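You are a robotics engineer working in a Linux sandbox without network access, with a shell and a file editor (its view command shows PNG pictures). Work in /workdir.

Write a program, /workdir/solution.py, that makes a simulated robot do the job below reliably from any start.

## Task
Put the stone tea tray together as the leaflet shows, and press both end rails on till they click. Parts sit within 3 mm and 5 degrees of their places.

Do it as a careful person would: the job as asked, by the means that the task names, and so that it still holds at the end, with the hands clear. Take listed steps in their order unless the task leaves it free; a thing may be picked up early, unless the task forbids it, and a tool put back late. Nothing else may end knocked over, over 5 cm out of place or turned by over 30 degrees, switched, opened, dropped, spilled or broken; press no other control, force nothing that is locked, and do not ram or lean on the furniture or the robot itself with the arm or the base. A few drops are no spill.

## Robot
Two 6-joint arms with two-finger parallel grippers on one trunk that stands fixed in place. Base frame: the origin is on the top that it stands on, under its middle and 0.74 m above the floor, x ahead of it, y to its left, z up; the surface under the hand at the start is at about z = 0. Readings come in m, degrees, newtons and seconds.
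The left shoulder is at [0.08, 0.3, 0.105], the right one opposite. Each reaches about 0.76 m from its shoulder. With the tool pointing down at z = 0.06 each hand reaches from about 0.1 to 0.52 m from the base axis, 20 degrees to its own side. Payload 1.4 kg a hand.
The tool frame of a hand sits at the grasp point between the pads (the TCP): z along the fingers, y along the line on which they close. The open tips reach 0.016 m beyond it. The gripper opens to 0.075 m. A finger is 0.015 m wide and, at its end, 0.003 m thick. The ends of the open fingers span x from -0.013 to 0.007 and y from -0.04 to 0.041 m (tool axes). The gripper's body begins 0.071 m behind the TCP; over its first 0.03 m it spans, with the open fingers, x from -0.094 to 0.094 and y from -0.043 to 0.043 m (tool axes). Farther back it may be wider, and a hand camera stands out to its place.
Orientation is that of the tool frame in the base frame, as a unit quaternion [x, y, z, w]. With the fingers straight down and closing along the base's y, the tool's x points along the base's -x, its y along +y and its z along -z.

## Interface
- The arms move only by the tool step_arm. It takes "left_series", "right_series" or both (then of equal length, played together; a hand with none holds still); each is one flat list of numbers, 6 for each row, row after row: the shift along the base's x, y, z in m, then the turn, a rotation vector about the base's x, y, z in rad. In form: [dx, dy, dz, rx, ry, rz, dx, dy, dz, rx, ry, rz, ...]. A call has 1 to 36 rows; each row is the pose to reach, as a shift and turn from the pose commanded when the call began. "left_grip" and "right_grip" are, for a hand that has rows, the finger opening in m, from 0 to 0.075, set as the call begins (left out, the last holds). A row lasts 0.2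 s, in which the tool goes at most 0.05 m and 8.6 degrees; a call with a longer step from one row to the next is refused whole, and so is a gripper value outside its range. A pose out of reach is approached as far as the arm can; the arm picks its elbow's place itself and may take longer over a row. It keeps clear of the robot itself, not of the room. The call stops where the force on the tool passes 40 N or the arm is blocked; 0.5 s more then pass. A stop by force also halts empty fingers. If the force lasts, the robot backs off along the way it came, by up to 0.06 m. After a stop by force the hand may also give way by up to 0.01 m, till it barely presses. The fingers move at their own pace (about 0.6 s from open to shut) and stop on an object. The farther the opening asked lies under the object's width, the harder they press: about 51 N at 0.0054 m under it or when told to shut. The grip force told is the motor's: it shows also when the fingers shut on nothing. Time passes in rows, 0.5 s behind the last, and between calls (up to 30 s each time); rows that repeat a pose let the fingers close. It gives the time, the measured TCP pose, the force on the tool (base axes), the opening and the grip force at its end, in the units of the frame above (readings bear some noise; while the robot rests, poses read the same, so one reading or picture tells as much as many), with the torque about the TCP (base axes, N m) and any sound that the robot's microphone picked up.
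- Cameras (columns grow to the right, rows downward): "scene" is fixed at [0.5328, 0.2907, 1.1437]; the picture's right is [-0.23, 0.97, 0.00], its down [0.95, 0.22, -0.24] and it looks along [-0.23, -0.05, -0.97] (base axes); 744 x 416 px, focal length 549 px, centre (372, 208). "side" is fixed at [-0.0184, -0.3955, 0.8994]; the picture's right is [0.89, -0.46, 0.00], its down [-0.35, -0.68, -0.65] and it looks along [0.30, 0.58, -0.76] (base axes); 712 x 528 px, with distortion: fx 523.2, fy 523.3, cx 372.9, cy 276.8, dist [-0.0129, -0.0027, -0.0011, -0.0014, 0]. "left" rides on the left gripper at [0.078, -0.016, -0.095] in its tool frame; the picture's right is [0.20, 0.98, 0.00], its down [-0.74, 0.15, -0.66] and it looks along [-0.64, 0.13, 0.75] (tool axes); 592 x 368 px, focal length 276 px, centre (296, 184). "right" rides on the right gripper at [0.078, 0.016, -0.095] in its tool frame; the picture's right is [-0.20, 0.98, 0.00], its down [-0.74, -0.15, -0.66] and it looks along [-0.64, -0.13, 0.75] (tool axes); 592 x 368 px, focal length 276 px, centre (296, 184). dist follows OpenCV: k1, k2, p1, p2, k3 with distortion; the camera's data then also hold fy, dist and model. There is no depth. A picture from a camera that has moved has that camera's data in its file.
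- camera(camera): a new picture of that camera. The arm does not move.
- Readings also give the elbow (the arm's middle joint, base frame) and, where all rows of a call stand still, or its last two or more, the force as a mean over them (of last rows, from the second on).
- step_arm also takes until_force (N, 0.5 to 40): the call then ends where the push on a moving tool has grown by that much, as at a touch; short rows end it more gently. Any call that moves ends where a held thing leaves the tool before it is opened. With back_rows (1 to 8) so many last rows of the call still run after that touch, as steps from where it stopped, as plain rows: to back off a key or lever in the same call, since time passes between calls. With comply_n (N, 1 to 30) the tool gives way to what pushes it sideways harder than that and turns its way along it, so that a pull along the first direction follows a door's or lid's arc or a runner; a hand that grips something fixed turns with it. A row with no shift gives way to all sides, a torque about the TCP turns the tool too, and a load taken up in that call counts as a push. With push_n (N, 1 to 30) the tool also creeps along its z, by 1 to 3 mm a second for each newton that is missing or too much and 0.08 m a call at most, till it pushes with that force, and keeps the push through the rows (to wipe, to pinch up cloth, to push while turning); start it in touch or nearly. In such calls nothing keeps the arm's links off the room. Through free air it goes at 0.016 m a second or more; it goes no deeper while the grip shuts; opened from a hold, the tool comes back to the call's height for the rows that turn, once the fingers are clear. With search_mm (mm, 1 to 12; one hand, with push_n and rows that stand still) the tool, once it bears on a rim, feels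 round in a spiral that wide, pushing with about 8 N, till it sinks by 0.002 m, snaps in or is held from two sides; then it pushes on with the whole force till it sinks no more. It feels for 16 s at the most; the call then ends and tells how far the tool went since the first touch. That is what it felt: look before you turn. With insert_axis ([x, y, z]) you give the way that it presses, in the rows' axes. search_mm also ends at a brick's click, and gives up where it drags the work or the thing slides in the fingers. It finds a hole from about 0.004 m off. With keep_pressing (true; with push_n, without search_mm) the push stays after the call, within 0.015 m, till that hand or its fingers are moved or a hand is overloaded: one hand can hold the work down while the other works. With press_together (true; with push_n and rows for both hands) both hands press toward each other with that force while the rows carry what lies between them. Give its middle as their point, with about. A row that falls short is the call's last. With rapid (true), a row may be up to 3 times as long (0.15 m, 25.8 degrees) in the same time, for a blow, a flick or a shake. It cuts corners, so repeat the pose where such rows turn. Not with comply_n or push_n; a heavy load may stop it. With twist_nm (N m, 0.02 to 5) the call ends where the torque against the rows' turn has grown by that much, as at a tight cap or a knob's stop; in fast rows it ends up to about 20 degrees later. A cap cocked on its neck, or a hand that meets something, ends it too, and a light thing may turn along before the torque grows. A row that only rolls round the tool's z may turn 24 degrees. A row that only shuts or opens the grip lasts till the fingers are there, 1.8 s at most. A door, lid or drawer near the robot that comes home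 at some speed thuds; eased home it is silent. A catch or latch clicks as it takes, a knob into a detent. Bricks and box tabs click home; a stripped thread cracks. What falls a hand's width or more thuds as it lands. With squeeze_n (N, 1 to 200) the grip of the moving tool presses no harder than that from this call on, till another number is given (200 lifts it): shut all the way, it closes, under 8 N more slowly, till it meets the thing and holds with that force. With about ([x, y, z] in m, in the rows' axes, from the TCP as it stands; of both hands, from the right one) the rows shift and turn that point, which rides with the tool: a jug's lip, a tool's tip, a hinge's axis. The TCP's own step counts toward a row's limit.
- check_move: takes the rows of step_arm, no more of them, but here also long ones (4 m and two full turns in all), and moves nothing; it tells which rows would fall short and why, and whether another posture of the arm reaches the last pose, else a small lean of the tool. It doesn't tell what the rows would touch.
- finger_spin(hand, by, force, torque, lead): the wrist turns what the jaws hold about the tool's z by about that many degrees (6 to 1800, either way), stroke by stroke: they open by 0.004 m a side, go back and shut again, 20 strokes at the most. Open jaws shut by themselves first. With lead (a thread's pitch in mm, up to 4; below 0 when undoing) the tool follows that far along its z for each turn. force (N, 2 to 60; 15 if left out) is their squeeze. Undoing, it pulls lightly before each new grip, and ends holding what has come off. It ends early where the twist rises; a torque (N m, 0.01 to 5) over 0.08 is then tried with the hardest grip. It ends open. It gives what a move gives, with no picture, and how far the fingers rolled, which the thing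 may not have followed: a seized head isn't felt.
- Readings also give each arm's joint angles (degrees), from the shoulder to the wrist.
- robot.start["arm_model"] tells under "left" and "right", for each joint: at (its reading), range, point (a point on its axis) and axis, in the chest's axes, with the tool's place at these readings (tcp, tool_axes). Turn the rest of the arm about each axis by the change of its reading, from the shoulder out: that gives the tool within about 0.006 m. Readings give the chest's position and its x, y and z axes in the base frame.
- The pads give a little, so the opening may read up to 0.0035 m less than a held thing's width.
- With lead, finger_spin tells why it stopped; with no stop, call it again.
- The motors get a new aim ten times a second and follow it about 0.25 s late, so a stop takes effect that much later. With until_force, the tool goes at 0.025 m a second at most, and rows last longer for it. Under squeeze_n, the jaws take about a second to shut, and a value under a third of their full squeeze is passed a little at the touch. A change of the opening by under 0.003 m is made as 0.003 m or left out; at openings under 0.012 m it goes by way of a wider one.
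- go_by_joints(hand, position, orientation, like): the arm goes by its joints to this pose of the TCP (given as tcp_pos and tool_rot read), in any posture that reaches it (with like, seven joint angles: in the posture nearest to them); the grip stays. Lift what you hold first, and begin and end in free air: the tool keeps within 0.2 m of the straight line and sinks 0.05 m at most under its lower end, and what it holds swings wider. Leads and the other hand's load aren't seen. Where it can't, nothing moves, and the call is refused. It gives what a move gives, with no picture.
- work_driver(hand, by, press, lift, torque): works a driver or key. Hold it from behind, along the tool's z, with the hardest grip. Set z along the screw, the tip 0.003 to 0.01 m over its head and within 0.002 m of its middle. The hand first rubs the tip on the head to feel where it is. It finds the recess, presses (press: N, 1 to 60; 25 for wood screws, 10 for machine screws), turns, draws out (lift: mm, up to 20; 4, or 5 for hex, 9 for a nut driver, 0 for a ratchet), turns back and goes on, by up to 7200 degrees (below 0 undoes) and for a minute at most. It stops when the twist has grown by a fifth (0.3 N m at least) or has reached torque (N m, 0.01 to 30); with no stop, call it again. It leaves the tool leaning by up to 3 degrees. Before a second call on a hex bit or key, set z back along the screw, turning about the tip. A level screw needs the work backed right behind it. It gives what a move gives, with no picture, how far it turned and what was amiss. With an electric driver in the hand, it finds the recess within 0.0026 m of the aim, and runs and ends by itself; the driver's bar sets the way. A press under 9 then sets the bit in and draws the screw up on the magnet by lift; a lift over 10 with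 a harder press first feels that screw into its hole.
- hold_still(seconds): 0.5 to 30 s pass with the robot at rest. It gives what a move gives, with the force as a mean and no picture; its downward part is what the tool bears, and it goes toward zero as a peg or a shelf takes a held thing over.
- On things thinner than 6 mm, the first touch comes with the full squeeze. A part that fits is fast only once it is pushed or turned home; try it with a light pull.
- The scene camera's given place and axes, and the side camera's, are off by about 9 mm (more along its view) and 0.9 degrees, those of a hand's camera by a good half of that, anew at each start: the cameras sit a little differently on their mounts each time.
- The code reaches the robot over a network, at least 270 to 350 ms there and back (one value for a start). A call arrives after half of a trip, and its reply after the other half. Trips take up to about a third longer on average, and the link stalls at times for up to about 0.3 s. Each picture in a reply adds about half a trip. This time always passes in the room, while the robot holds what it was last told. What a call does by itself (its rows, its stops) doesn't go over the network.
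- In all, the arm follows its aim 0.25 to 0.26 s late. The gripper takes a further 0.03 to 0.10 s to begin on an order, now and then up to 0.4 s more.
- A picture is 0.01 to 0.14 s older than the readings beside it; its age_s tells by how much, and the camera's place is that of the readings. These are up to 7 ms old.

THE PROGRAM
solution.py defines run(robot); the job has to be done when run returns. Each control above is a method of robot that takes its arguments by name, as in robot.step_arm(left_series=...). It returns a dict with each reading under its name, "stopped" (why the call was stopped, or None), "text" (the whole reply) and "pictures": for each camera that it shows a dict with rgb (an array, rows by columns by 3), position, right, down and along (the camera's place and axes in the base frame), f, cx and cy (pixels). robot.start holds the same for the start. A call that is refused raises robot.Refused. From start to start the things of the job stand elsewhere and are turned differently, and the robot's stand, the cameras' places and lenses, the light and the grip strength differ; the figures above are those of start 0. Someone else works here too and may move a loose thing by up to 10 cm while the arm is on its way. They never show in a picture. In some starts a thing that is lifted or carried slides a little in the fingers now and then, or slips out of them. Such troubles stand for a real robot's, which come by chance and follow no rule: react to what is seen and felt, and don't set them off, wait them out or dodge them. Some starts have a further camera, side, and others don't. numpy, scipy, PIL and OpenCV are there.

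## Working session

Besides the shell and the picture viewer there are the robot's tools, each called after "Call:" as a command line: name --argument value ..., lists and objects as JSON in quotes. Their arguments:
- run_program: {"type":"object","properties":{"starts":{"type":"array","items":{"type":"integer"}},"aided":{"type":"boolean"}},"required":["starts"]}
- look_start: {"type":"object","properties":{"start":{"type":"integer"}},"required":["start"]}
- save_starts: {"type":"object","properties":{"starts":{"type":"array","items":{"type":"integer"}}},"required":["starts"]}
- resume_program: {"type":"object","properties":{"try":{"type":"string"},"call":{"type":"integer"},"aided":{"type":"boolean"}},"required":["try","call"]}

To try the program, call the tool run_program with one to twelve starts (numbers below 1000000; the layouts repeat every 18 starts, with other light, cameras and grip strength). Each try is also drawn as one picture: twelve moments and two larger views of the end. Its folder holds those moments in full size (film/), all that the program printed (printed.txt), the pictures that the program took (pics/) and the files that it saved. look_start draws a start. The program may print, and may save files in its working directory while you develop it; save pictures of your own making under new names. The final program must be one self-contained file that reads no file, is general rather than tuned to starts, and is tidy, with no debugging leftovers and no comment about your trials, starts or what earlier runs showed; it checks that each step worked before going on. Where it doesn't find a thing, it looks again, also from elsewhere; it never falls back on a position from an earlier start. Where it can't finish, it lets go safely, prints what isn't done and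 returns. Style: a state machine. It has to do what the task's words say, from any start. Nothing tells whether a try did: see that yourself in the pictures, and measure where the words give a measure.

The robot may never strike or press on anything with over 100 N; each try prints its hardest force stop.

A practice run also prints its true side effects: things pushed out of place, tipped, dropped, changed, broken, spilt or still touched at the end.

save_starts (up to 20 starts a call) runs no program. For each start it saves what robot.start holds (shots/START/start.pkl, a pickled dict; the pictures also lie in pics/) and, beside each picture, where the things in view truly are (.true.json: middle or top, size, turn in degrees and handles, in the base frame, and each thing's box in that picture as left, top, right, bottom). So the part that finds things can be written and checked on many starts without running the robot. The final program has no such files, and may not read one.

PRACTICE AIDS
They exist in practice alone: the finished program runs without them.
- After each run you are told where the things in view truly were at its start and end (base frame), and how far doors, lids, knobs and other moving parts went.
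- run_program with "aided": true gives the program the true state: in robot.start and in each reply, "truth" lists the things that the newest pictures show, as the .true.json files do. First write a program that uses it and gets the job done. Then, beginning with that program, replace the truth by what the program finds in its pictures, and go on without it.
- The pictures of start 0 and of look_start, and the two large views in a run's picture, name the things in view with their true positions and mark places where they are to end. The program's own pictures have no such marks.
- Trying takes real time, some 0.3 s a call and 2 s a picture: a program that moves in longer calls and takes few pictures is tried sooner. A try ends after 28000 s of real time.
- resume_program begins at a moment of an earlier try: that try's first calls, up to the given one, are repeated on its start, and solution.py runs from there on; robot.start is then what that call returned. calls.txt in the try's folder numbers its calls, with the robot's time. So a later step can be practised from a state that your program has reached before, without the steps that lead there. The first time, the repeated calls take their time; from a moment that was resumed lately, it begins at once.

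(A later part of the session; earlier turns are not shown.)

```bash
cd /workdir && cat src/e_arm.py src/f_plan.py
```

```text
# ---------------------------------------------------------------- moving an arm

class Arm:
    """Moves one arm along paths of joint angles, and takes its hand camera's pictures."""
    FRICTION = np.array([0.22, 0.6, 0.4, 0.2, 0.38, 0.2])
    SAG = np.array([0, 0.12, 0, 0, 0, 0])
    WIDE_OPEN = 0.075

    def __init__(self, robot, estimate, hand):
        self.robot, self.hand, self.base = robot, hand, arm_base(hand)
        self.reply = robot.start
        self.tool = Tool(estimate, hand, self.joints())
        self.camera = Frame(estimate, camera_mount(hand), spread(3, 3, 6, 0.35, 0.35, 0.35), self.tool)
        self.aim, self.aim_known, self.clicked = self.tool.q, False, False

    @property
    def gap(self):
        return self.reply[self.hand + "_finger_gap"]

    def joints(self):
        """The joint readings, with their rounding evened out by the reading of the TCP."""
        side, read = SIDE[self.hand], self.reply[self.hand + "_joint angles"]
        q = np.array([-side * read[0], read[1], read[3], read[4], side * (read[5] - 90), side * read[6]], float)
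        frames = links(self.base, q)
        J = np.cross(frames[range(6), :3, JOINT_AXES], frames[6, :3, 3] - frames[:6, :3, 3]).T * DEG
        miss = self.reply[self.hand + "_tcp_pos"] - frames[6, :3, 3]
        return q + np.linalg.solve(J.T @ J + np.eye(6) / 600 ** 2, J.T @ miss)

    def note(self, reply, path):
        """Takes in a reply, and works out from the commanded path where the backlash lies."""
        q, slack = self.tool.q, self.tool.slack
        self.reply = reply
        self.clicked |= any(sound in str(reply.get("heard")) for sound in ("click", "snap"))
        for aim in path:
            dragged = np.clip(q, aim + self.SAG - self.FRICTION, aim + self.SAG + self.FRICTION)
            q, slack = dragged, np.clip(slack + (dragged - q) / 0.14, -1, 1)
        reached = self.joints()
        self.tool.moved_to(reached, slack if np.abs(path[-1] - path[0]).max() > 3 else None)
        self.aim = path[-1]
        if reply["stopped"] or any("out of reach" in key for key in reply):
            self.aim, self.aim_known = reached, False

    def series(self, path):
        """The rows that lead through a path, counted from the commanded pose."""
        start, poses = links(self.base, self.aim)[6], [links(self.base, q)[6] for q in path]
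        rows = [np.concatenate([T[:3, 3] - start[:3, 3], log(T @ inverse(start))[3:]]) for T in poses]
        return {self.hand + "_series": np.ravel(rows).tolist()}

    def clears_itself(self, q):
        """Asks the robot whether the arm has room for a pose near its shoulder, and a little more."""
        if np.linalg.norm((links(self.base, q)[6] - self.base)[:2, 3]) > 0.21:
            return True
        path = np.linspace(self.aim, q + (0, -1, 1, 0, 0, 0), 9)[1:]
        return "body" not in self.robot.check_move(**self.series(path))["text"]

    def play(self, path, **options):
        """Commands one row for each set of joint angles; gives the reason of a stop, if any."""
        path = [q for a, b in zip([self.aim, *path], path) for q in steps(self.base, a, b, 0.044)]
        for first in range(0, len(path), 36):
            part = path[first:first + 36]
            reply = self.robot.step_arm(**self.series(part), **options)
            self.note(reply, [self.aim, *part])
            if reply["stopped"]:
                return reply["stopped"]
        return None

    def follow(self, path, **options):
        stopped = self.play(path, **options)
        if stopped:
            raise Setback(f"the {self.hand} arm was stopped: {stopped}")

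    def drag(self, start, goal):
        """The extra command that overcomes the friction of the joints that have to move."""
        return np.sign(goal - start) * self.FRICTION * (np.abs(goal - start) > 0.08)

    def landing(self, goal, drag):
        return [goal - self.SAG + share * drag for share in (1, 1, 0.5, 0)]

    def glide(self, goal, step=6 * MM, **options):
        """A short, exact move."""
        start = self.tool.q
        drag = self.drag(start, goal)
        goal = np.where(drag == 0, start, goal - self.tool.errors[2] * (np.sign(drag) - self.tool.slack))
        self.follow([*(steps(self.base, start, goal, step) - self.SAG + drag), *self.landing(goal, drag)], **options)

    def trace(self, goals):
        """Follows a fine path that turns often, making up for friction and backlash at each turn."""
        ways = np.diff([self.tool.q, *goals], axis=0).clip(-0.05, 0.05) / 0.05
        path = goals - self.SAG + ways * self.FRICTION - self.tool.errors[2] * (ways - self.tool.slack)
        self.follow([*path, goals[-1] - self.SAG])

    def insist(self, goal):
        """A slow move against a resistance: the command leads by as much as the joints lag."""
        lead = np.zeros(6)
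        for aim in [*steps(self.base, self.tool.q, goal, 8 * MM), *[goal] * 8]:
            command = (aim + lead).clip(JOINT_MIN, JOINT_MAX)
            self.follow([*steps(self.base, self.aim, command, 8 * MM), command])
            lead += 0.7 * (aim - self.tool.q)
            if stride(self.base, self.tool.q, goal, 6 * MM) < 1:
                return

    def press(self, forces):
        """Presses straight down, harder and harder, till a click is heard."""
        start, lead = self.tool.q, bracing(self.tool.frames)
        for force in forces:
            command = (start + force * lead + self.drag(start, start + lead)).clip(JOINT_MIN, JOINT_MAX)
            if self.clicked or self.play([*steps(self.base, self.aim, command, 6 * MM), command]):
                return

    def rub(self, goal, force):
        """Moves on to the goal while the fingertips press down."""
        start, lead = self.tool.q, force * bracing(self.tool.frames)
        path = [start + lead / 2, start + lead, *(steps(self.base, start, goal, 4 * MM) + lead + self.drag(start, goal))]
        self.follow(list(np.clip([*path, path[-1]], JOINT_MIN, JOINT_MAX)))

    def travel(self, corners, **options):
        """A long move through free air, by way of the given joint angles."""
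        fine = densify([self.aim + self.SAG, *corners], 2.0)
        way = np.cumsum([0] + [stride(self.base, a, b, 0.03) + 1e-6 for a, b in zip(fine, fine[1:])])
        count = int(way[-1]) + 4
        speed = np.minimum(np.minimum(np.arange(count) + 1, count - np.arange(count)), 3)
        marks = np.cumsum(speed) / speed.sum() * way[-1]
        path = np.column_stack([np.interp(marks, way, column) for column in fine.T]) - self.SAG
        self.follow([*path, *self.landing(fine[-1], self.drag(fine[max(-4, -len(fine))], fine[-1]))], **options)
        if not self.aim_known:
            self.fix_aim()

    def fix_aim(self):
        """Sets the commanded pose outright, since rows only count from it."""
        T = links(self.base, self.aim)[6]
        try:
            reply = self.robot.go_by_joints(hand=self.hand, position=T[:3, 3].tolist(),
                                            orientation=Rotation.from_matrix(T[:3, :3]).as_quat().tolist())
        except self.robot.Refused:
            return
        self.aim_known = True
        self.note(reply, [self.aim])

    def relax(self):
        """Takes away what the arm presses with."""
        self.follow([*steps(self.base, self.aim, self.tool.q - self.SAG, 0.012)])

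    def opening(self, gap):
        return {self.hand + "_grip": float(min(gap, self.WIDE_OPEN))}

    def grip(self, gap):
        self.play([self.aim], **self.opening(gap))

    def look(self):
        return View(self.robot.camera(camera=self.hand)["pictures"][self.hand], self.camera)

    def hide_fingers(self, view):
        to_camera = inverse(self.camera.local)
        view.hide(apply(to_camera, PALM * MM), 3)
        for solid, side in itertools.product(FINGER_SOLIDS, SIGNS):
            view.hide(apply(to_camera, (solid * MM + (0, self.gap / 2, 0)) * (1, side, 1)), 3)
        return view

    def hide_from(self, view):
        """Masks this arm in the picture of a fixed camera."""
        to_camera, cube = inverse(view.camera.world), np.array(list(itertools.product(SIGNS, repeat=3)))
        joints = [self.base[:3, 3] * (1, 1, 0), *self.tool.frames[1:5, :3, 3]]
        for a, b, radius in zip(joints, joints[1:], (0.03, 0.035, 0.045, 0.04)):
            view.hide(apply(to_camera, np.vstack([a + radius * cube, b + radius * cube])), 2)
        for box in (((-0.09, 0.015), (-0.065, 0.065), (-0.17, 0.016)), ((0, 0.11), (-0.035, 0.035), (-0.13, -0.08))):
            view.hide(apply(to_camera @ self.tool.world, list(itertools.product(*box))), 2)


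def stride(base, start, goal, step):
    """How many rows of this length a move between two sets of joint angles takes."""
    change = log(inverse(links(base, start)[6]) @ links(base, goal)[6])
    return max(np.linalg.norm(change[:3]), np.linalg.norm(change[3:]) * 0.31, np.abs(goal - start).max() * 0.004) / step


def steps(base, start, goal, step):
    return np.linspace(start, goal, 2 + int(stride(base, start, goal, step)))[1:]


def densify(corners, step):
    path = [corners[0]]
    for a, b in zip(corners, corners[1:]):
        path += list(np.linspace(a, b, 2 + int(np.abs(b - a).max() / step))[1:])


# ---------------------------------------------------------------- planning

Plan = namedtuple("Plan", "cost arm hold pick target")
LEAFLET_LEAN = 36
FIXTURES = np.array([[(-1, -1, -1), (1, 1, -0.002)], [(0, 0, 0), (0, 0, 1.2)],
                     [(0.06, 0.3, 0), (0.06, 0.3, 0.11)], [(0.06, -0.3, 0), (0.06, -0.3, 0.11)]])
FIXTURE_RADII = (0, 0.04, 0.054, 0.054)
GRIPPER_BODY = np.array([*itertools.product((-90, -55, -20, 15), (-45, 0, 45), (-66, -100)),
                         *itertools.product((-80, -10), (-35, 35), (-140, -180)),
                         *itertools.product((70, 106), (-36, 0, 36), (-89, -125))]) * MM
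FINGER_LEVELS = ((16, 3.1, -8), (6, 4.3, -13), (-12, 7.5, -29), (-24, 12.6, -40), (-35, 17.2, -50), (-56, 27, -70))
FINGER_SKIN = np.array([(x, y, z) for z, y, back in FINGER_LEVELS for x in np.linspace(back, 6, 4)]) * MM
OPEN_HAND = np.sort([[(back, s * 37.5, z), (6, s * (37.5 + y), front)]
                     for (front, _, _), (z, y, back) in zip(FINGER_LEVELS, FINGER_LEVELS[1:]) for s in SIGNS]
                    + [[PALM.min(0), PALM.max(0)]], axis=1) * MM
LEANS = (0, 8, -10, 16, -20, 24, -30, 32)
EASY_LEAN = 10
LINK_RADIUS = 0.045
CRUISE = 0.12
MEETING = shift(0.28, 0, 0.18)
ROOM = 2.5
EASY = 4.0
PEG = 11 * MM
MARGIN = 11 * MM


def skin(shape):
    """Points along the edges of a shape's outer box."""
    counts = np.ceil((shape.high - shape.low) / 0.02).astype(int) + 1
    points = np.array(list(itertools.product(*map(np.linspace, shape.low, shape.high, counts))))
    return points[((points == shape.low) | (points == shape.high)).sum(1) >= 2]


def hand_points(gap):
    fingers = FINGER_SKIN + (0, gap / 2, 0)
    return np.vstack([fingers, fingers * (1, -1, 1), GRIPPER_BODY])


def hold_pose(kind, offset, end, lean):
    """The tool in the frame of a part that it holds, offset towards the end that its camera is over."""
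    height = kind.grip.depth + 7 * MM * abs(np.sin(lean * DEG))
    return turn("z", end) @ shift(-offset, 0, height) @ turn("y", -lean) @ DOWN @ shift(z=-FINGERTIP)


def holds(kind, offsets, leans=LEANS):
    """The ways to hold a part, as (cost, tool pose in its frame)."""
    for offset, end, lean in itertools.product(offsets, (0, 180), leans):
        yield (lean / (10 if lean > 0 else 16)) ** 2 + offsets.index(offset), hold_pose(kind, offset, end, lean)


def rolls(grip):
    """The ways to tip the hand over a part's long axis, so little that the closing fingers set
    the part straight, as (cost, change of the hold)."""
    for roll in (0, 6, -6, 12, -12):
        rise = (grip.width / 2 + 8 * MM) * abs(np.sin(roll * DEG))
        if rise < 3.2 * MM:
            yield abs(roll) / 3, shift(z=grip.depth + rise) @ turn("x", roll) @ shift(z=-grip.depth)


def reach(arm, T):
    """Joint readings for a tool pose, if it is well within the arm's range."""
    q, outward = arm.tool.readings_for(T), (T - arm.base)[:2, 3]
    farther = solve_joints(arm.base, shift(*outward * 8 * MM / np.linalg.norm(outward)) @ T)
    return q if joint_room(q) > ROOM and joint_room(farther) > 0 else None


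def lean_needed(arm, tray, places):
    """How far the hand has to lean for the most awkward of these places in a tray."""
    def serves(kind, seat, lean):
        return any(all(reach(arm, shift(z=height) @ tray @ seat @ hold) is not None for height in (0, kind.fit.entry + 0.01))
                   for _, hold in holds(kind, kind.grip.offsets, [lean]))
    return max(next((abs(lean) for lean in LEANS if serves(*place, lean)), 90) for place in places)


def raised(arm, T, height, radius=1.0):
    """Joint angles above a tool pose, drawn in to a radius and leaning as much as they must."""
    outward = T[:2, 3] - arm.base[:2, 3]
    bearing = turn("z", np.arctan2(outward[1], outward[0]) / DEG)
    centre = arm.base[:2, 3] + outward * np.clip(radius / np.linalg.norm(outward), 0, 1)
    for lean in range(0, 46, 3):
        tilt = bearing @ turn("y", -lean) @ bearing.T
        q = arm.tool.readings_for(shift(*centre, max(height, T[2, 3])) @ tilt @ pose(rotation=T[:3, :3]))
        if q is not None and q[3] < JOINT_MAX[3] - ROOM and q[3] > JOINT_MIN[3] + ROOM:
            return q.clip(JOINT_MIN + ROOM, JOINT_MAX - ROOM)
    return None


def lifted(arm, height):
    """Joint angles with the tool at a height above where it is, as straight above it as can be."""
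    q, swing = raised(arm, arm.tool.world, height), max(0, height - arm.tool.world[2, 3]) / 0.4 / DEG
    return arm.tool.q - (0, swing, 0, 0, 0, 0) if q is None else q


class Planner:
    """Finds grasps, viewpoints and routes among things, each a pose and its kind."""

    def __init__(self, things):
        self.things = things
        obstacles = [(np.eye(4), FIXTURES), *((T, kind.shape.boxes) for T, kind in things)]
        self.into = np.array([inverse(T) for T, boxes in obstacles for _ in boxes])
        self.boxes = np.concatenate([boxes for _, boxes in obstacles])
        self.radii = np.pad(FIXTURE_RADII, (0, len(self.boxes) - len(FIXTURES)))[:, None]

    def distance(self, points, first=0):
        local = points @ self.into[first:, :3, :3].transpose(0, 2, 1) + self.into[first:, None, :3, 3]
        outside = np.maximum(self.boxes[first:, :1] - local, local - self.boxes[first:, 1:]).clip(0)
        return (np.sqrt(np.square(outside).sum(-1)) - self.radii[first:]).min(0)

    def clearance(self, arm, path, points):
        """Least distance of the forearm and of points that ride with the tool from all obstacles."""
        frames = np.array([links(arm.tool.base.local, q + arm.tool.errors[0]) for q in path])
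        carried = points @ frames[:, 6, :3, :3].transpose(0, 2, 1) + frames[:, None, 6, :3, 3]
        forearm = np.linspace(frames[:, 2, :3, 3], frames[:, 3, :3, 3], 5)
        return min(self.distance(carried.reshape(-1, 3)).min(), self.distance(forearm.reshape(-1, 3)).min() - LINK_RADIUS)

    def route(self, arm, goal, gap, load):
        """Corners of a clear way to the goal: straight if it is near, else over the top."""
        points, start = np.vstack([hand_points(gap), *load]), arm.tool.q
        here, there = arm.tool.world, arm.tool.at(goal)
        options = [[start, goal]] if stride(arm.base, start, goal, 0.15) < 1 else []
        for height, radius in ((CRUISE, 1), (CRUISE + 0.02, 0.36), (0.17, 0.3), (0.2, 0.24), (0.25, 0.3)):
            options.append([lifted(arm, CRUISE), raised(arm, here, height, radius),
                            raised(arm, there, height, radius), raised(arm, there, CRUISE)])
        best, widest = None, 1 * MM
        for corners in options:
            if all(q is not None for q in corners):
                margin = self.clearance(arm, densify(corners, 4), points)
                if margin > max(3 * MM, min(0.022, self.clearance(arm, [corners[0], corners[-1]], points) - 2 * MM)):
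                    return [*corners, goal]
                if margin > widest:
                    best, widest = [*corners, goal], margin
        if best is None:
            raise Setback(f"the {arm.hand} arm has no clear way")
        return best

    def strain(self, arm, T, gap, rise):
        """What it costs to work at a tool pose and to rise from it; infinite if it can't be done."""
        q, above = reach(arm, T), reach(arm, shift(z=rise) @ T)
        if q is None or above is None or raised(arm, T, CRUISE) is None:
            return np.inf
        tips = self.distance(apply(T, hand_points(gap)[:2 * len(FINGER_SKIN)])).min()
        body = self.clearance(arm, [q], GRIPPER_BODY)
        if tips < 0.5 * MM or body < 6 * MM or not arm.clears_itself(q):
            return np.inf
        return (max(0, 1 - tips / (5 * MM)) + 3 * max(0, 1 - body / 0.02)
                + max(0, 1 - min(joint_room(q), joint_room(above)) / 8) + (q[5] / 150) ** 2)

    def picks(self, arm, kind, source, offsets=None):
        """The ways to take a part where it lies, as (cost, hold, tool pose in the part's frame)."""
        found = []
        for cost, hold in holds(kind, offsets or kind.grip.offsets):
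            for extra, roll in rolls(kind.grip):
                total = cost + extra + self.strain(arm, source @ roll @ hold, kind.grip.width + MARGIN, 0.025)
                if total < np.inf:
                    found.append((total, hold, roll @ hold))
                    break
        return sorted(found, key=lambda entry: entry[0])

    def transfer(self, arm, kind, picks, target, rise, care=0):
        """The cheapest of some picks that also sets the part down at a target, either way round;
        `care` weighs how much a leaning hand hinders that."""
        best = Plan(np.inf, arm, None, None, None)
        for cost, hold, pick in picks:
            for turned in (target, target @ turn("z", 180)):
                if cost < best.cost:
                    total = cost + care * 66 * (1 + hold[2, 2]) + self.strain(arm, turned @ hold, kind.grip.width, rise)
                    best = Plan(total, arm, hold, pick, turned) if total < best.cost else best
        return best

    def relay(self, offers, kind, taker, seat):
        """A move to a free spot on the table, from which another arm or a better grasp does the rest;
        `offers` holds the picks of each arm, and the seat is None if it is of no account yet."""
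        edges, best = skin(kind.shape), Plan(np.inf, None, None, None, None)
        grid = itertools.product(np.arange(0.14, 0.53, 0.025), np.arange(-0.55, 0.56, 0.025), range(0, 180, 15))
        spots = np.array([shift(x, y, min(kind.rest, PEG)) @ turn("z", angle) for x, y, angle in grid])
        for arm, picks in offers.items():
            far = np.array([np.linalg.norm(spots[:, :2, 3] - a.base[:2, 3], axis=1) for a in (arm, taker)])
            order, tries = np.argsort(np.abs(far - 0.3).max(0)), 60
            for spot in spots[order]:
                if not picks or not tries or best.cost < picks[0][0] + 1:
                    break
                if self.distance(apply(spot, edges), 1).min() > 0.02:
                    tries -= 1
                    first = self.transfer(arm, kind, picks[:6], spot, 0.03)
                    if first.cost < best.cost:
                        again = self.picks(taker, kind, spot)
                        rest = self.transfer(taker, kind, again, spot if seat is None else seat, kind.fit.entry).cost
                        if rest < EASY and first.cost + rest < best.cost:
                            best = first._replace(cost=first.cost + rest)
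        return best

    def meeting(self, giver, taker, lying, hold, kind, seat):
        """The taker's plan for a fallen part that the giver holds out, top first; its target is the
        pose of the upright part. A grasp that also does for the seat is preferred."""
        takes = [(cost + min(6, self.transfer(taker, kind, [(0, take, take)], seat, kind.fit.entry).cost), take)
                 for cost, take in holds(kind, kind.grip.offsets, LEANS[:3])]
        best, offer = Plan(np.inf, taker, None, None, None), inverse(lying.upright) @ hold
        for swing, roll, end in itertools.product((0, 25, -25), (45, 65, 90), (0, 180)):
            T = MEETING @ turn("z", swing) @ turn("x", -roll * SIDE[taker.hand]) @ turn("z", end)
            first = self.strain(giver, T @ offer, lying.grip.width, 0)
            beside = Planner([*self.things, (T @ offer, HAND)])
            for cost, take in takes:
                if first + cost < best.cost and reach(taker, T @ shift(z=0.06) @ take) is not None:
                    total = first + cost + beside.strain(taker, T @ take, kind.grip.width + MARGIN, 0)
                    best = Plan(total, taker, take, take, T) if total < best.cost else best
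        return best

    def fingertips_on(self, arm, spot):
        """How shut fingers press on a spot with little load on the wrist, as (cost, tool pose in its frame)."""
        def cost(tool):
            q = reach(arm, spot @ tool)
            if q is None:
                return np.inf
            lead = 30 * bracing(links(arm.base, q))
            return (self.strain(arm, spot @ tool, 0, 0.03) + np.abs(lead[3:]).sum() / 4 + 20 * (1 + tool[2, 2])
                    + max(0, -joint_room(q + lead)))
        tools = [turn("z", yaw) @ turn("y", -lean) @ DOWN @ shift(z=-FINGERTIP)
                 for lean in (0, 8, -8, 16, -16, 24, -24, 32) for yaw in range(0, 360, 15)]
        return min(((cost(tool), tool) for tool in tools), key=lambda entry: entry[0])

    def tray_shift(self, arm, tray, places):
        """The shortest free move of the tray that makes its places easiest to reach; None if none helps."""
        inward = (arm.base - tray)[:3, 3] * (1, 1, 0) * np.sign(apart(arm.base, tray) - 0.3)
        best, move = lean_needed(arm, tray, places), None
        for length, angle in itertools.product((0.022, 0.032, 0.042), (0, 20, -20, 45, -45)):
            step = apply(turn("z", angle), inward) / np.linalg.norm(inward)
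            if self.distance(apply(pose(step * length + 0.013 * UP) @ tray, skin(TRAY.shape)), 1).min() > 9 * MM:
                lean = max(EASY_LEAN, lean_needed(arm, pose(step * (length - 5 * MM)) @ tray, places))
                lean -= length * np.cos(angle * DEG) * (lean > EASY_LEAN)
                if lean < best:
                    best, move = lean, step * length
        return move

    def tray_handle(self, arm, tray, move):
        """The plan to shift the tray by one of its walls: in line with its middle, and with room
        for the wrist to brace itself."""
        best = Plan(np.inf, arm, None, None, None)
        for wall in WALLS:
            for cost, hold, pick in self.picks(arm, WALL, tray @ wall):
                q = reach(arm, pose(move) @ tray @ wall @ pick)
                if q is not None and np.allclose(hold, pick):
                    lever = np.cross((tray @ wall @ pick - tray)[:3, 3], move)[2] / np.linalg.norm(move)
                    cost += abs(lever) / 0.03 + max(0, q[3] - 62) / 3
                    best = Plan(cost, arm, wall, pick, pose(move)) if cost < best.cost else best
        return best

    def resting(self, T, shape):
        """The pose in which a shape comes to rest if it falls straight down."""
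        x, y = shape.high[:2]
        under = np.array(list(itertools.product(np.linspace(-x, x, 41), np.linspace(-y, y, 5))))
        heights = np.arange(0, 0.07, 2 * MM)
        solid = [self.distance(apply(level(T, z), np.pad(under, ((0, 0), (0, 1))))) < 1 * MM for z in heights]
        ground = (solid * heights[:, None]).max(0)
        slopes = [(-0.5, 0.5), (-6 * y, 6 * y), (0, None)]
        along, across, height = linprog((0, 0, 1), -np.column_stack([under, np.ones(len(under))]), -ground, bounds=slopes).x
        return level(T, height) @ turn("y", -np.arctan(along) / DEG) @ turn("x", np.arctan(across) / DEG)

    def slide(self, arms, kind, source):
        """The shortest free shift of a part after which a hand can take it; None if there is none."""
        body = skin(kind.shape) * (1, 1, 0.3) + 0.6 * kind.shape.high[2] * UP
        fingers = hand_points(kind.grip.width + MARGIN)[:2 * len(FINGER_SKIN)]
        fingers = apply(hold_pose(kind, 0, 0, 0), fingers * (0, 1, 1))
        moves = []
        for length, angle in itertools.product((0.03, 0.05, 0.08), range(0, 360, 30)):
            step = length * turn("z", heading(source) + angle)[:3, 0]
            touching = [(self.distance(apply(source, body) + share * step, 1) < 1 * MM).sum()
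                        for share in np.linspace(0, 1, 9)]
            if max(touching) <= touching[0]:
                room = min(0.012, self.distance(apply(source, fingers) + step, 1).min())
                moves.append((0.1 * length - room, step))
        moves = [step for _, step in sorted(moves, key=lambda move: move[0])[:12]]
        return next((step for step in moves if any(self.picks(arm, kind, pose(step) @ source) for arm in arms)), None)

    def viewpoints(self, arm, shape, T, margin):
        """Joint angles from which the hand camera shows a shape, as (worth, angles, eye), best first."""
        points, found = apply(T, skin(shape)), []
        top, mount = apply(T, (0, 0, shape.high[2])), arm.camera.local
        backs, heights, leans = (-0.05, 0, 0.04, 0.08, 0.15, 0.24, 0.33), (0.08, 0.12, 0.17), (-30, -15, 0, 15)
        for yaw, back, height, lean in itertools.product(range(0, 360, 30), backs, heights, leans):
            tool = pose(top) @ turn("z", heading(T) + yaw) @ shift(-back, 0, height) @ turn("y", -lean) @ DOWN
            q = solve_joints(arm.tool.base.local, tool)
            if joint_room(q) > 8:
                seen, eye = apply(inverse(tool @ mount), points), (tool @ mount)[:3, 3]
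                inside = (np.abs(seen[:, :2]) < seen[:, 2:] * (1, 0.62)).all(1)
                inside &= ~blocked(mount[:3, 3], apply(mount, seen), OPEN_HAND, 0)
                sharpness = ((eye - top)[2] / np.square(seen).sum(1)).mean() ** 0.5
                found.append((inside.mean() ** 2 * sharpness, q - arm.tool.errors[0], eye))
        found.sort(key=lambda entry: -entry[0])
        clear = (view for view in found
                 if view[0] > 0.2 and self.clearance(arm, [view[1]], hand_points(Arm.WIDE_OPEN)) > margin)
        return list(itertools.islice(clear, 60))
```

```bash
cd /workdir && cat src/g_senses.py; cat dev/dbg.py; cat /tmp/drop.py; cat /tmp/x.py
```

```text
# ---------------------------------------------------------------- what is known of the table

Place = namedtuple("Place", "kind seat")
Fixed = namedtuple("Fixed", "world")
FREE = np.inf
STILL = spread()
NUDGED = spread(12, 6, yaw=4)


def merit(match):
    if match is None:
        return 0.0
    return match.quality if match.ends is None else 0.75 * match.quality + 0.25 * match.ends


def evidence(match):
    """How strongly a match speaks for its pose, or against it."""
    return 0.0 if match is None else (merit(match) - 0.5) * match.count ** 0.5


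def pegs_shown(view, T, shape):
    """How many pegs of a shape stand out as pale spots, less half the number of those that should but don't."""
    T, count = inverse(view.camera.world) @ T, 0.0
    for peg in shape.pegs[~blocked(inverse(T)[:3, 3], shape.pegs, shape.boxes, 0)]:
        pixels = view.project(apply(T, peg + np.arange(-12, 13, 2)[:, None] * (MM, 0, 0)))
        if view.shows(pixels).all():
            red, green, blue = np.log(view.sample(pixels[None])[0] + 3).T
            pale = 2 * green - red - blue
            count += 1 if pale[4:9].max() > max(pale[:3].mean(), pale[-3:].mean()) + 0.1 else -0.5
    return count


def sunk(T, shape):
    return apply(T, shape.corners)[:, 2].min() < -6 * MM


def same_place(A, B):
    """Whether two poses of a bar are about the same, either way round."""
    return (np.abs((inverse(A) @ B)[1, [0, 3]]) < (0.15, 9 * MM)).all() and apart(A, B) < 0.04


class Senses:
    """What is known of the table, and how pictures add to it."""

    def __init__(self, robot):
        self.robot, self.filter = robot, Filter()
        self.arms = [Arm(robot, self.filter, hand) for hand in SIDE]
        scene = picture_pose(robot.start["pictures"]["scene"])
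        self.overhead = Frame(self.filter, scene, spread(7, 7, 12, 0.9, 0.9, 0.9))
        self.tray, self.part = (Frame(self.filter, np.eye(4), STILL) for _ in range(2))
        self.kind = self.leaflet = None
        self.tray_known = False
        self.loose, self.seated, self.refuted = [], [], []

    @property
    def holder(self):
        return next((arm for arm in self.arms if self.part.parent is arm.tool), None)

    def tray_things(self):
        things = [(self.tray.world @ seat, kind) for kind, seat in self.seated]
        return [(self.tray.world, TRAY), *things] if self.tray_known else []

    def loose_things(self):
        things = [(thing.pose, thing.kind) for thing in self.loose]
        return things + ([(self.leaflet.pose @ turn("y", LEAFLET_LEAN), LEAFLET)] if self.leaflet else [])

    def part_things(self):
        return [(self.part.world, self.kind)] if self.kind else []

    def hand_things(self):
        return [(self.holder.tool.world, HAND)] if self.holder else []

    def planner(self, with_part=False):
        return Planner(self.loose_things() + self.tray_things() + (self.part_things() + self.hand_things()) * with_part)

    def over_tray(self, T):
        return (np.abs((inverse(self.tray.world) @ T)[:2, 3]) < TRAY.shape.high[:2]).all()

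    def missing(self, kind):
        """How many parts of a kind are neither seated nor being worked on."""
        taken = [place.kind.name for place in self.seated] + [self.kind and self.kind.name]
        return len(kind.seats) - taken.count(kind.name)

    def adopt(self, frame, sighting):
        """Sets a frame to a sighting, tied to the camera that made it."""
        rest = spread(z=2, roll=3, pitch=0.7) if sighting.kind is RAIL else spread(z=0.5, roll=0.15, pitch=0.15)
        if sighting.camera is None:
            frame.reset(sighting.pose, rest + spread(4, 4, yaw=2))
            return
        frame.reset(sighting.pose, rest + spread(150, 150, yaw=20))
        x, y, z = (inverse(frame.world) @ sighting.camera.world)[:3, 3]
        rows = np.array([[1, 0, -x / z, 0, 0, 0], [0, 1, -y / z, 0, 0, 0], [0, 0, 0, 0, 0, 1]])
        self.filter.update(rows / [[5 * MM], [3.5 * MM], [1.5 * DEG]] @ frame.against(sighting.camera), np.zeros(3))

    def match(self, view, frame, shape, doubts, blockers, on_table, good):
        """Matches a shape in a view. Each doubt is a way in which the thing may have moved; it is
        tried while the match is not good, and the more freedom it gives, the more it has to explain."""
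        J, predicted = frame.against(view.camera), inverse(view.camera.world) @ frame.world
        best = believed = None
        for doubt in doubts:
            if merit(best) < good:
                cov = J @ self.filter.cov @ J.T + covariance(doubt)
                match = Matcher(view, shape, predicted, cov, blockers, on_table).run()
                needed = max(0.45, merit(best)) + 0.03 * np.linalg.matrix_rank(covariance(doubt))
                if match and (doubt is doubts[0] or merit(match) > needed and not sunk(view.camera.world @ match.pose, shape)):
                    best, believed = match, doubt
        return best, believed

    def measure(self, view, frame, shape, doubts, blockers, on_table=True, enough=0.55, good=0.9, news=True):
        """Takes a match in, if it is good enough. A view that is no news counts only if it shows a move."""
        match, believed = self.match(view, frame, shape, doubts, blockers, on_table, good)
        if merit(match) < enough:
            return None
        if news or believed is not doubts[0]:
            frame.loosen(believed)
            self.filter.update(match.rows @ frame.against(view.camera), match.residual)
        return match

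    def look(self, arm):
        """A picture from the hand; open fingers in it tell how the camera sits on the gripper."""
        view = arm.look()
        if arm.gap > 0.07:
            J = adjoint(inverse(arm.tool.world)) @ (arm.tool.jacobian() - arm.camera.jacobian())
            match = Matcher(view, finger_shape(arm.gap), inverse(arm.camera.local), J @ self.filter.cov @ J.T).run()
            if match and match.quality > 0.45 and self.filter.surprise(match.rows @ J / 2, match.residual / 2) < 16:
                self.filter.update(match.rows @ J / 2, match.residual / 2)
        return arm.hide_fingers(view)

    def hide_leaflet(self, view):
        """Masks the leaflet, whose drawings look like the parts."""
        if self.leaflet:
            face = list(itertools.product([0], np.linspace(-0.21, 0.21, 9), np.linspace(0.01, 0.33, 7)))
            points = apply(inverse(view.camera.world) @ self.leaflet.pose @ turn("y", LEAFLET_LEAN), face)
            if (points[:, 2] > 0.02).any():
                view.hide(points[points[:, 2] > 0.02], 2)
        return view

    def look_from_above(self):
        view = View(self.robot.camera(camera="scene")["pictures"]["scene"], self.overhead)
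        for arm in self.arms:
            arm.hide_from(view)
        return view

    def see_tray(self, view, doubts=(STILL, spread(4, 4, yaw=1.5), spread(35, 35, yaw=8))):
        blockers = self.tray_things()[1:] + self.part_things() + self.loose_things()[len(self.loose):]
        return self.measure(view, self.tray, TRAY.shape, doubts, blockers, enough=0.5, good=0.85)

    def part_on_table(self):
        return self.part.parent is None and not self.over_tray(self.part.world)

    def see_part(self, view, doubts, **limits):
        return self.measure(view, self.part, self.kind.shape, doubts, self.tray_things(), self.part_on_table(), **limits)

    def see_held(self, view, news):
        """Looks whether the part has slid or swivelled between the fingers."""
        pads = adjoint(pose(apply(inverse(self.part.local), (0, 0, 13 * MM))))
        slides = (STILL, pads * spread(1, 0, 1, 0, 0.5), pads * spread(3, 0, 3, 0, 3), pads * spread(8, 0, 4, 0, 10))
        return self.see_part(view, slides, enough=0.45, good=0.75, news=news)

    def see_neighbours(self, view, T, distance):
        """Puts right where the loose things near a pose lie."""
        for number, thing in enumerate(self.loose):
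            if apart(thing.pose, T) < distance:
                cov = covariance(spread(5, 3, 1, 0.5, 0.5, 1.5))
                match = Matcher(view, thing.kind.shape, inverse(view.camera.world) @ thing.pose, cov, self.tray_things()).run()
                if merit(match) > 0.75 and match.ends:
                    self.loose[number] = Sighting(thing.kind, view.camera.world @ match.pose, thing.score)

    def keep(self, view, T):
        """Readies a view of the place round a pose for later: fixes its camera where it is now, and
        marks the edges of all that is known."""
        self.see_tray(view)
        self.see_neighbours(view, T, 0.3)
        view.camera = Fixed(view.camera.world)
        for place, known in self.tray_things() + self.loose_things()[:len(self.loose)]:
            view.explain(place, known.shape, [thing for thing in self.tray_things() if thing[1] is not known])
        return view

    def cross_check(self, views, shape, T, sigma):
        """Matches a shape in one view after another, each narrowing the doubt for the next; gives the
        evidence of all views, and the pose."""
        cov, worth = covariance(sigma), {}
        for view in [*views, views[0]][:2 * len(views) - 1]:
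            match = Matcher(view, shape, inverse(view.camera.world) @ T, cov, self.tray_things(), False).run()
            if merit(match) > 0.4:
                T = view.camera.world @ match.pose
                cov = np.linalg.inv(np.linalg.inv(cov) + match.rows.T @ match.rows) + covariance(spread(1, 1, 1, 1, 0.3, 0.3))
            worth[view] = evidence(match)
        return -np.inf if sunk(T, shape) else np.mean(list(worth.values())), T

    def comb(self, views, kind, T, width):
        """Likely poses of a bar that lies somewhere round a pose, on the table or on other things,
        each with the view that shows it."""
        planner, random, finds = self.planner(), np.random.default_rng(len(self.refuted)), []
        seeds = zip(np.linspace(0, width, int(70 * width)), itertools.cycle(itertools.product(views, POSTURES[kind])))
        for scale, (view, (posture, rest)) in seeds:
            seed = planner.resting(T @ exp(random.normal(size=6) * scale * spread(30, 35, yaw=18)), posture.shape) @ rest
            finds.append((*self.cross_check([view], posture.shape, seed, spread(20, 10, 5, 5, 3, 8)), view))
        lines = []
        for _, T, view in sorted(finds, key=lambda find: -find[0]):
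            if len(lines) < 4 and not any(same_place(T, other) for other in [line for line, _ in lines]):
                lines.append((T, view))
        return lines

    def recognise(self, views, kind, T, width):
        """Finds a part round a pose, in whichever posture all views agree on best; gives their
        evidence, the kind that it is in this posture, and its pose."""
        planner, trials = self.planner(), []
        for line, first in self.comb(views, kind, T, width):
            order = sorted(views, key=lambda view: view is not first)
            for (posture, rest), slide in itertools.product(POSTURES[kind], (0, 25, -25)):
                seed = planner.resting(line @ shift(slide * MM), posture.shape) @ rest
                worth, found = self.cross_check(order, posture.shape, seed, spread(7, 9, 6, 6, 3, 3))
                pegs = np.mean([pegs_shown(view, found, posture.shape) for view in views])
                trials.append((worth + 0.6 * pegs + 0.2 * (posture is kind), posture, found))
        return max(trials, key=lambda trial: trial[0])

    def is_refuted(self, T):
        return any(same_place(T, other) for other in self.refuted)

    def find_tray(self, view):
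        for sighting in Overview(view).find([TRAY], 0.3, {TRAY: 1}):
            before = self.tray.world
            self.adopt(self.tray, sighting)
            if self.tray.world[:3, 0] @ before[:3, 0] < 0:
                self.tray.move(turn("z", 180))
            self.tray_known = self.see_tray(view, [STILL]) is not None

    def find_loose(self, overview):
        """The things in an overview that are not known yet."""
        for T, kind in self.tray_things()[:1] + self.loose_things()[:len(self.loose)]:
            overview.claim(T, kind.shape.low, kind.shape.high, 3 * MM)
        wanted = {BLOCK: 2, **{kind: self.missing(kind) for kind in LEAFLET_STEPS}}
        counts = {kind: count and count + len(self.refuted) - sum(thing.kind is kind for thing in self.loose)
                  for kind, count in wanted.items()}
        groups = (([PAN], 0.5), ([BEARER, PALE_SLAT], 0.45), ([RAIL, DARK_SLAT], 0.35), ([BLOCK], 0.7))
        return [thing for kinds, limit in groups
                for thing in overview.find([kind for kind in kinds if counts[kind] > 0], limit, counts)]

    def survey(self):
        """Finds the tray and all that lies about in a picture of the scene camera."""
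        view = self.look_from_above()
        if not (self.tray_known and self.see_tray(view)):
            self.tray_known = False
            self.find_tray(view)
        overview, self.loose = Overview(view), []
        self.leaflet = overview.find_leaflet() or self.leaflet
        self.loose = self.find_loose(overview)


# ======== development logging
import pickle, time, os, traceback
np.set_printoptions(precision=2, suppress=True, linewidth=220)
class Tape:
    def __init__(s, robot, save=True):
        s.r, s.start, s.Refused, s.n, s.t, s.truth = robot, robot.start, robot.Refused, 0, 0, None
        s.f = open('tape.pkl', 'wb') if save else None; s.put(robot.start); s.out = open('log.txt', 'w') if save else sys.stdout
    def put(s, o):
        if s.f:
            o = dict(o)
            if 'pictures' in o: o['pictures'] = {c: dict(p, rgb=cv2.imencode('.png', p['rgb'])[1]) for c, p in o['pictures'].items()}
            pickle.dump(o, s.f); s.f.flush()
    def say(s, *a): s.out.write('%d %.0f ' % (s.n, s.t) + ' '.join(str(x) for x in a) + '\n'); s.out.flush()
    def __getattr__(s, name):
        def call(**k):
            try: o = getattr(s.r, name)(**k)
            except s.Refused as e:
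                s.put({'refused': str(e), 'call': (name, k)}); s.say('REFUSED', name, str(e)[:300]); raise
            s.n += 1; s.t = o.get('time', s.t); s.put(dict(o, call=(name, k))); s.truth = o.get('truth') or s.truth
            odd = [l for l in o['text'].split('\n') if l and not any(l.startswith(p) for p in ('time', 'left_', 'right_', 'chest', 'left joints', 'right joints', 'truth'))]
            if name not in ("camera", "check_move") and (odd or o['stopped']): s.say('   !', name, o['stopped'], ' | '.join(odd)[:400])
            return o
        return call
import sys
U6 = np.array([1e3] * 3 + [1 / DEG] * 3)
def true_pose(t):
    return shift(t['centre'][0], t['centre'][1], t['foot_top_z'][1]) @ turn('z', t['yaw'] + (90 if t['name'] in ('notched bearer', 'end rail') else 0))
class Logged(Assembly):
    STOP = None
    def vs_truth(s, frame, kind):
        ts = [t for t in s.robot.truth or [] if t['name'].split()[-1] == kind.name.split()[-1] and 'leaf' not in t['name'] and kind.name[:4] in t['name']]
        c = [true_pose(t) @ shift(z=-kind.shape.high[2]) for t in ts]
        if not c: return ''
        T = min(c, key=lambda T: np.linalg.norm(T[:3, 3] - frame.world[:3, 3])); e = log(inverse(frame.world) @ T @ (turn('z', 180) if T[:3, 0] @ frame.world[:3, 0] < 0 else np.eye(4)))
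        t = min(ts, key=lambda t: np.linalg.norm(t['centre'] - frame.world[:3, 3]))
        return 'true-est %s' % (e * U6)[[0, 1, 2, 5]].round(1) + (' TILT %d' % t['tilt'] if t['tilt'] else '')
    def measure(s, view, frame, shape, doubts, *a, **k):
        before = inverse(view.camera.world) @ frame.world; global LAST; LAST = []
        m = super().measure(view, frame, shape, doubts, *a, **k); kind = TRAY if frame is s.tray else s.kind
        d = log(inverse(before) @ inverse(view.camera.world) @ frame.world) * U6
        s.robot.say('   ', kind.name, 'OK' if m else 'FAIL', ' '.join('q%.2f/%s/%d' % (r.quality, '-' if r.ends is None else '%.1f' % r.ends, r.count) if r else 'none' for _, r in LAST), d.round(1), s.vs_truth(frame, kind))
        s.shown(view, LAST); return m
    def shown(s, view, ms): pass
    def survey(s):
        try: super().survey()
        finally: s.robot.say('   survey', 'leaflet' if s.leaflet else 'NO LEAFLET', *['%s(%d,%d,%d|%d)' % (t.kind.name[:4], *(t.pose[:2, 3] * 1e3), heading(t.pose), t.score * 100) for t in s.loose])
    def say_plan(s):
        p = s.plan
        s.robot.say('   plan', s.kind.name, p.arm.hand, 'cost %.1f' % p.cost, 'relay' * s.relayed, 'lean %.0f' % (np.arccos(min(1, -p.hold[2, 2])) / DEG), 'off %.0f' % abs(p.hold[0, 3] * 1e3), 'roll %.0f' % (np.linalg.norm(log(inverse(p.hold) @ p.pick)[3:]) / DEG), 'at', (s.part.world[:3, 3] * 1e3).round())
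    def recognise(s, views, kind, T, width):
        t0 = time.process_time(); r = super().recognise(views, kind, T, width); f = Fixed(r[2])
        s.robot.say('   recognise', [k for k, _ in POSTURES[kind]].index(r[1]), '%.2f' % r[0], (log(r[2]) * U6).round(), '%.0fs' % (time.process_time() - t0), s.vs_truth(f, r[1]))
        if s.robot.f:
            ts = [t for t in s.robot.truth or [] if t['name'].split()[-1] == kind.name.split()[-1] and kind.name[:4] in t['name']]
            vs = [dict(img=v.rgb, hidden=np.packbits(v.hidden), explained=np.packbits(v.explained), f=v.focal, c=v.centre, cam=v.camera.world) for v in views]
            pickle.dump(dict(views=vs, kind=kind.name, T=T, width=width, truth=ts, tray=s.tray.world, true_tray=[t for t in s.robot.truth or [] if t['name'] == 'stone tea tray'], seated=[(p.kind.name, p.seat) for p in s.seated], loose=[(t.kind.name, t.pose) for t in s.loose], leaflet=s.leaflet and s.leaflet.pose), open('study_%d.pkl' % s.robot.n, 'wb'))
        return r
    def off_target(s, h):
        m = super().off_target(h)
        if sys._getframe(1).f_code.co_name in ('centre', 'inspect'): s.robot.say('   off', (m.mean(0) * 1e3).round(1), 'ends z', (m[:, 2] * 1e3).round(1))
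        return m
    def retry(s, state, reason):
        s.robot.say('SETBACK', reason); return super().retry(state, reason)
    def feel_in(s, a, b, c):
        r = super().feel_in(a, b, c); s.robot.say('      stroke', b.goal, 'h %.1f' % (Assembly.height_left(s) * 1e3), '' if r else 'STUCK'); return r
    def height_left(s):
        h = super().height_left(); a = s.plan.arm; s.robot.say('   height %.1f' % (h * 1e3), 'force', a.reply[a.hand + '_force']); return h
def _state(name):
    def f(s):
        s.robot.say(name.upper())
        if name == 'approach': s.say_plan()
        if s.STOP and s.STOP(s, name): return None
        return getattr(Assembly, name)(s)
    f.__name__ = name; return f
for _n in 'take_stock calibrate choose search examine plan_move plan_righting carry draw_tray nudge approach grasp hand_over put_down set_aside align insert centre press inspect recover finish give_up'.split():
    if hasattr(Assembly, _n): setattr(Logged, _n, _state(_n))
_vi = View.__init__
def _view(v, p, c): _vi(v, p, c); v.rgb = cv2.imencode('.png', p['rgb'])[1]
View.__init__ = _view
LAST = []
_run = Matcher.run
def _logged_run(m): r = _run(m); LAST.append((m, r)); del LAST[:-20]; return r
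Matcher.run = _logged_run
_glide = Arm.glide
def _logged_glide(a, goal, *x, **k):
    q0, T = a.tool.q, a.tool.at(goal); T0 = a.tool.world
    try: _glide(a, goal, *x, **k)
    finally: a.robot.say('      glide', ((T[:3, 3] - T0[:3, 3]) * 1e3).round(1), 'miss', ((a.tool.world[:3, 3] - T[:3, 3]) * 1e3).round(1), 'dq', (goal - q0).round(1), 'err', a.tool.q - goal)
Arm.glide = _logged_glide
_insist = Arm.insist
def _logged_insist(a, goal):
    follow = a.follow
    def f(path, **k):
        follow(path, **k); a.robot.say('      insist left', ((a.tool.at(goal) - a.tool.world)[:3, 3] * 1e3).round(1), 'lead', (a.aim - a.tool.q).round(1), 'q', a.tool.q.round(), a.reply[a.hand + '_force'], a.gap)
    a.follow = f
    try: _insist(a, goal)
    finally: del a.follow
Arm.insist = _logged_insist
_press = Arm.press
def _logged_press(a, forces):
    play, T = a.play, a.tool.world
    def f(path, **k):
        r = play(path, **k); a.robot.say('      press moved', ((a.tool.world - T)[:3, 3] * 1e3).round(1), 'lead', (a.aim - a.tool.q).round(1), 'q', a.tool.q.round(), a.reply[a.hand + '_force'], 'lean %.0f' % (np.arccos(min(1, -T[2, 2])) / DEG)); return r
    a.play = f
    try: _press(a, forces)
    finally: del a.play
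Arm.press = _logged_press
def run(robot):
    tape = Tape(robot)
    try: Logged(tape).run()
    except Exception: tape.say(traceback.format_exc()); raise

# ---- practice only: lets each part fall once from the hand on its way, to try the recovery
ONLY, CHANCE, TIP = None, 1.0, False
class Dropping(Logged):
    def __init__(s, robot):
        super().__init__(robot); s.dropped = set(); s.rng = np.random.default_rng(int(robot.start['pictures']['scene']['rgb'].sum()) % 100000)
        if ONLY: s.todo = [p for p in s.todo if p.kind in ONLY]
    def go(s, arm, goal, gap=None):
        if s.holder is arm and len(s.todo) not in s.dropped and s.kind.upright is None and (not s.relayed or s.rng.random() < .4):
            s.dropped.add(len(s.todo))
            if s.rng.random() < CHANCE:
                follow = arm.follow
                def short(path, **k):
                    del arm.follow
                    n = int(s.rng.uniform(.1, .9) * (len(path) - 4)) + 1; arm.follow(path[:n])
                    if TIP:
                        q = arm.tool.readings_for(s.part.world @ turn('x', s.rng.choice([-40, 40])) @ inverse(s.part.local))
                        if joint_room(q) > 2 and arm.tool.world[2, 3] > .09: arm.glide(q, step=.02)
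                    s.robot.say('DROP', s.kind.name, (s.part.world[:3, 3] * 1e3).round(), round(heading(s.part.world)))
                    arm.grip(.06); arm.grip(0)
                    ts = [t for t in s.robot.truth or [] if t['name'].split()[-1] == s.kind.name.split()[-1] and s.kind.name[:4] in t['name']]
                    s.robot.say('   now', [(np.round(np.array(t['centre']) * 1e3).tolist(), t['yaw'], t['tilt']) for t in sorted(ts, key=lambda t: np.linalg.norm(t['centre'][:2] - s.part.world[:2, 3]))[:1]])
                    raise Setback('dropped on purpose')
                arm.follow = short
        super().go(arm, goal, gap)
Logged.STOP = staticmethod(lambda s, name: s.setbacks > 8)
def run(robot):
    tape = Tape(robot)
    try: Dropping(tape).run()
    except Exception: tape.say(traceback.format_exc()); raise
TIP = True
```

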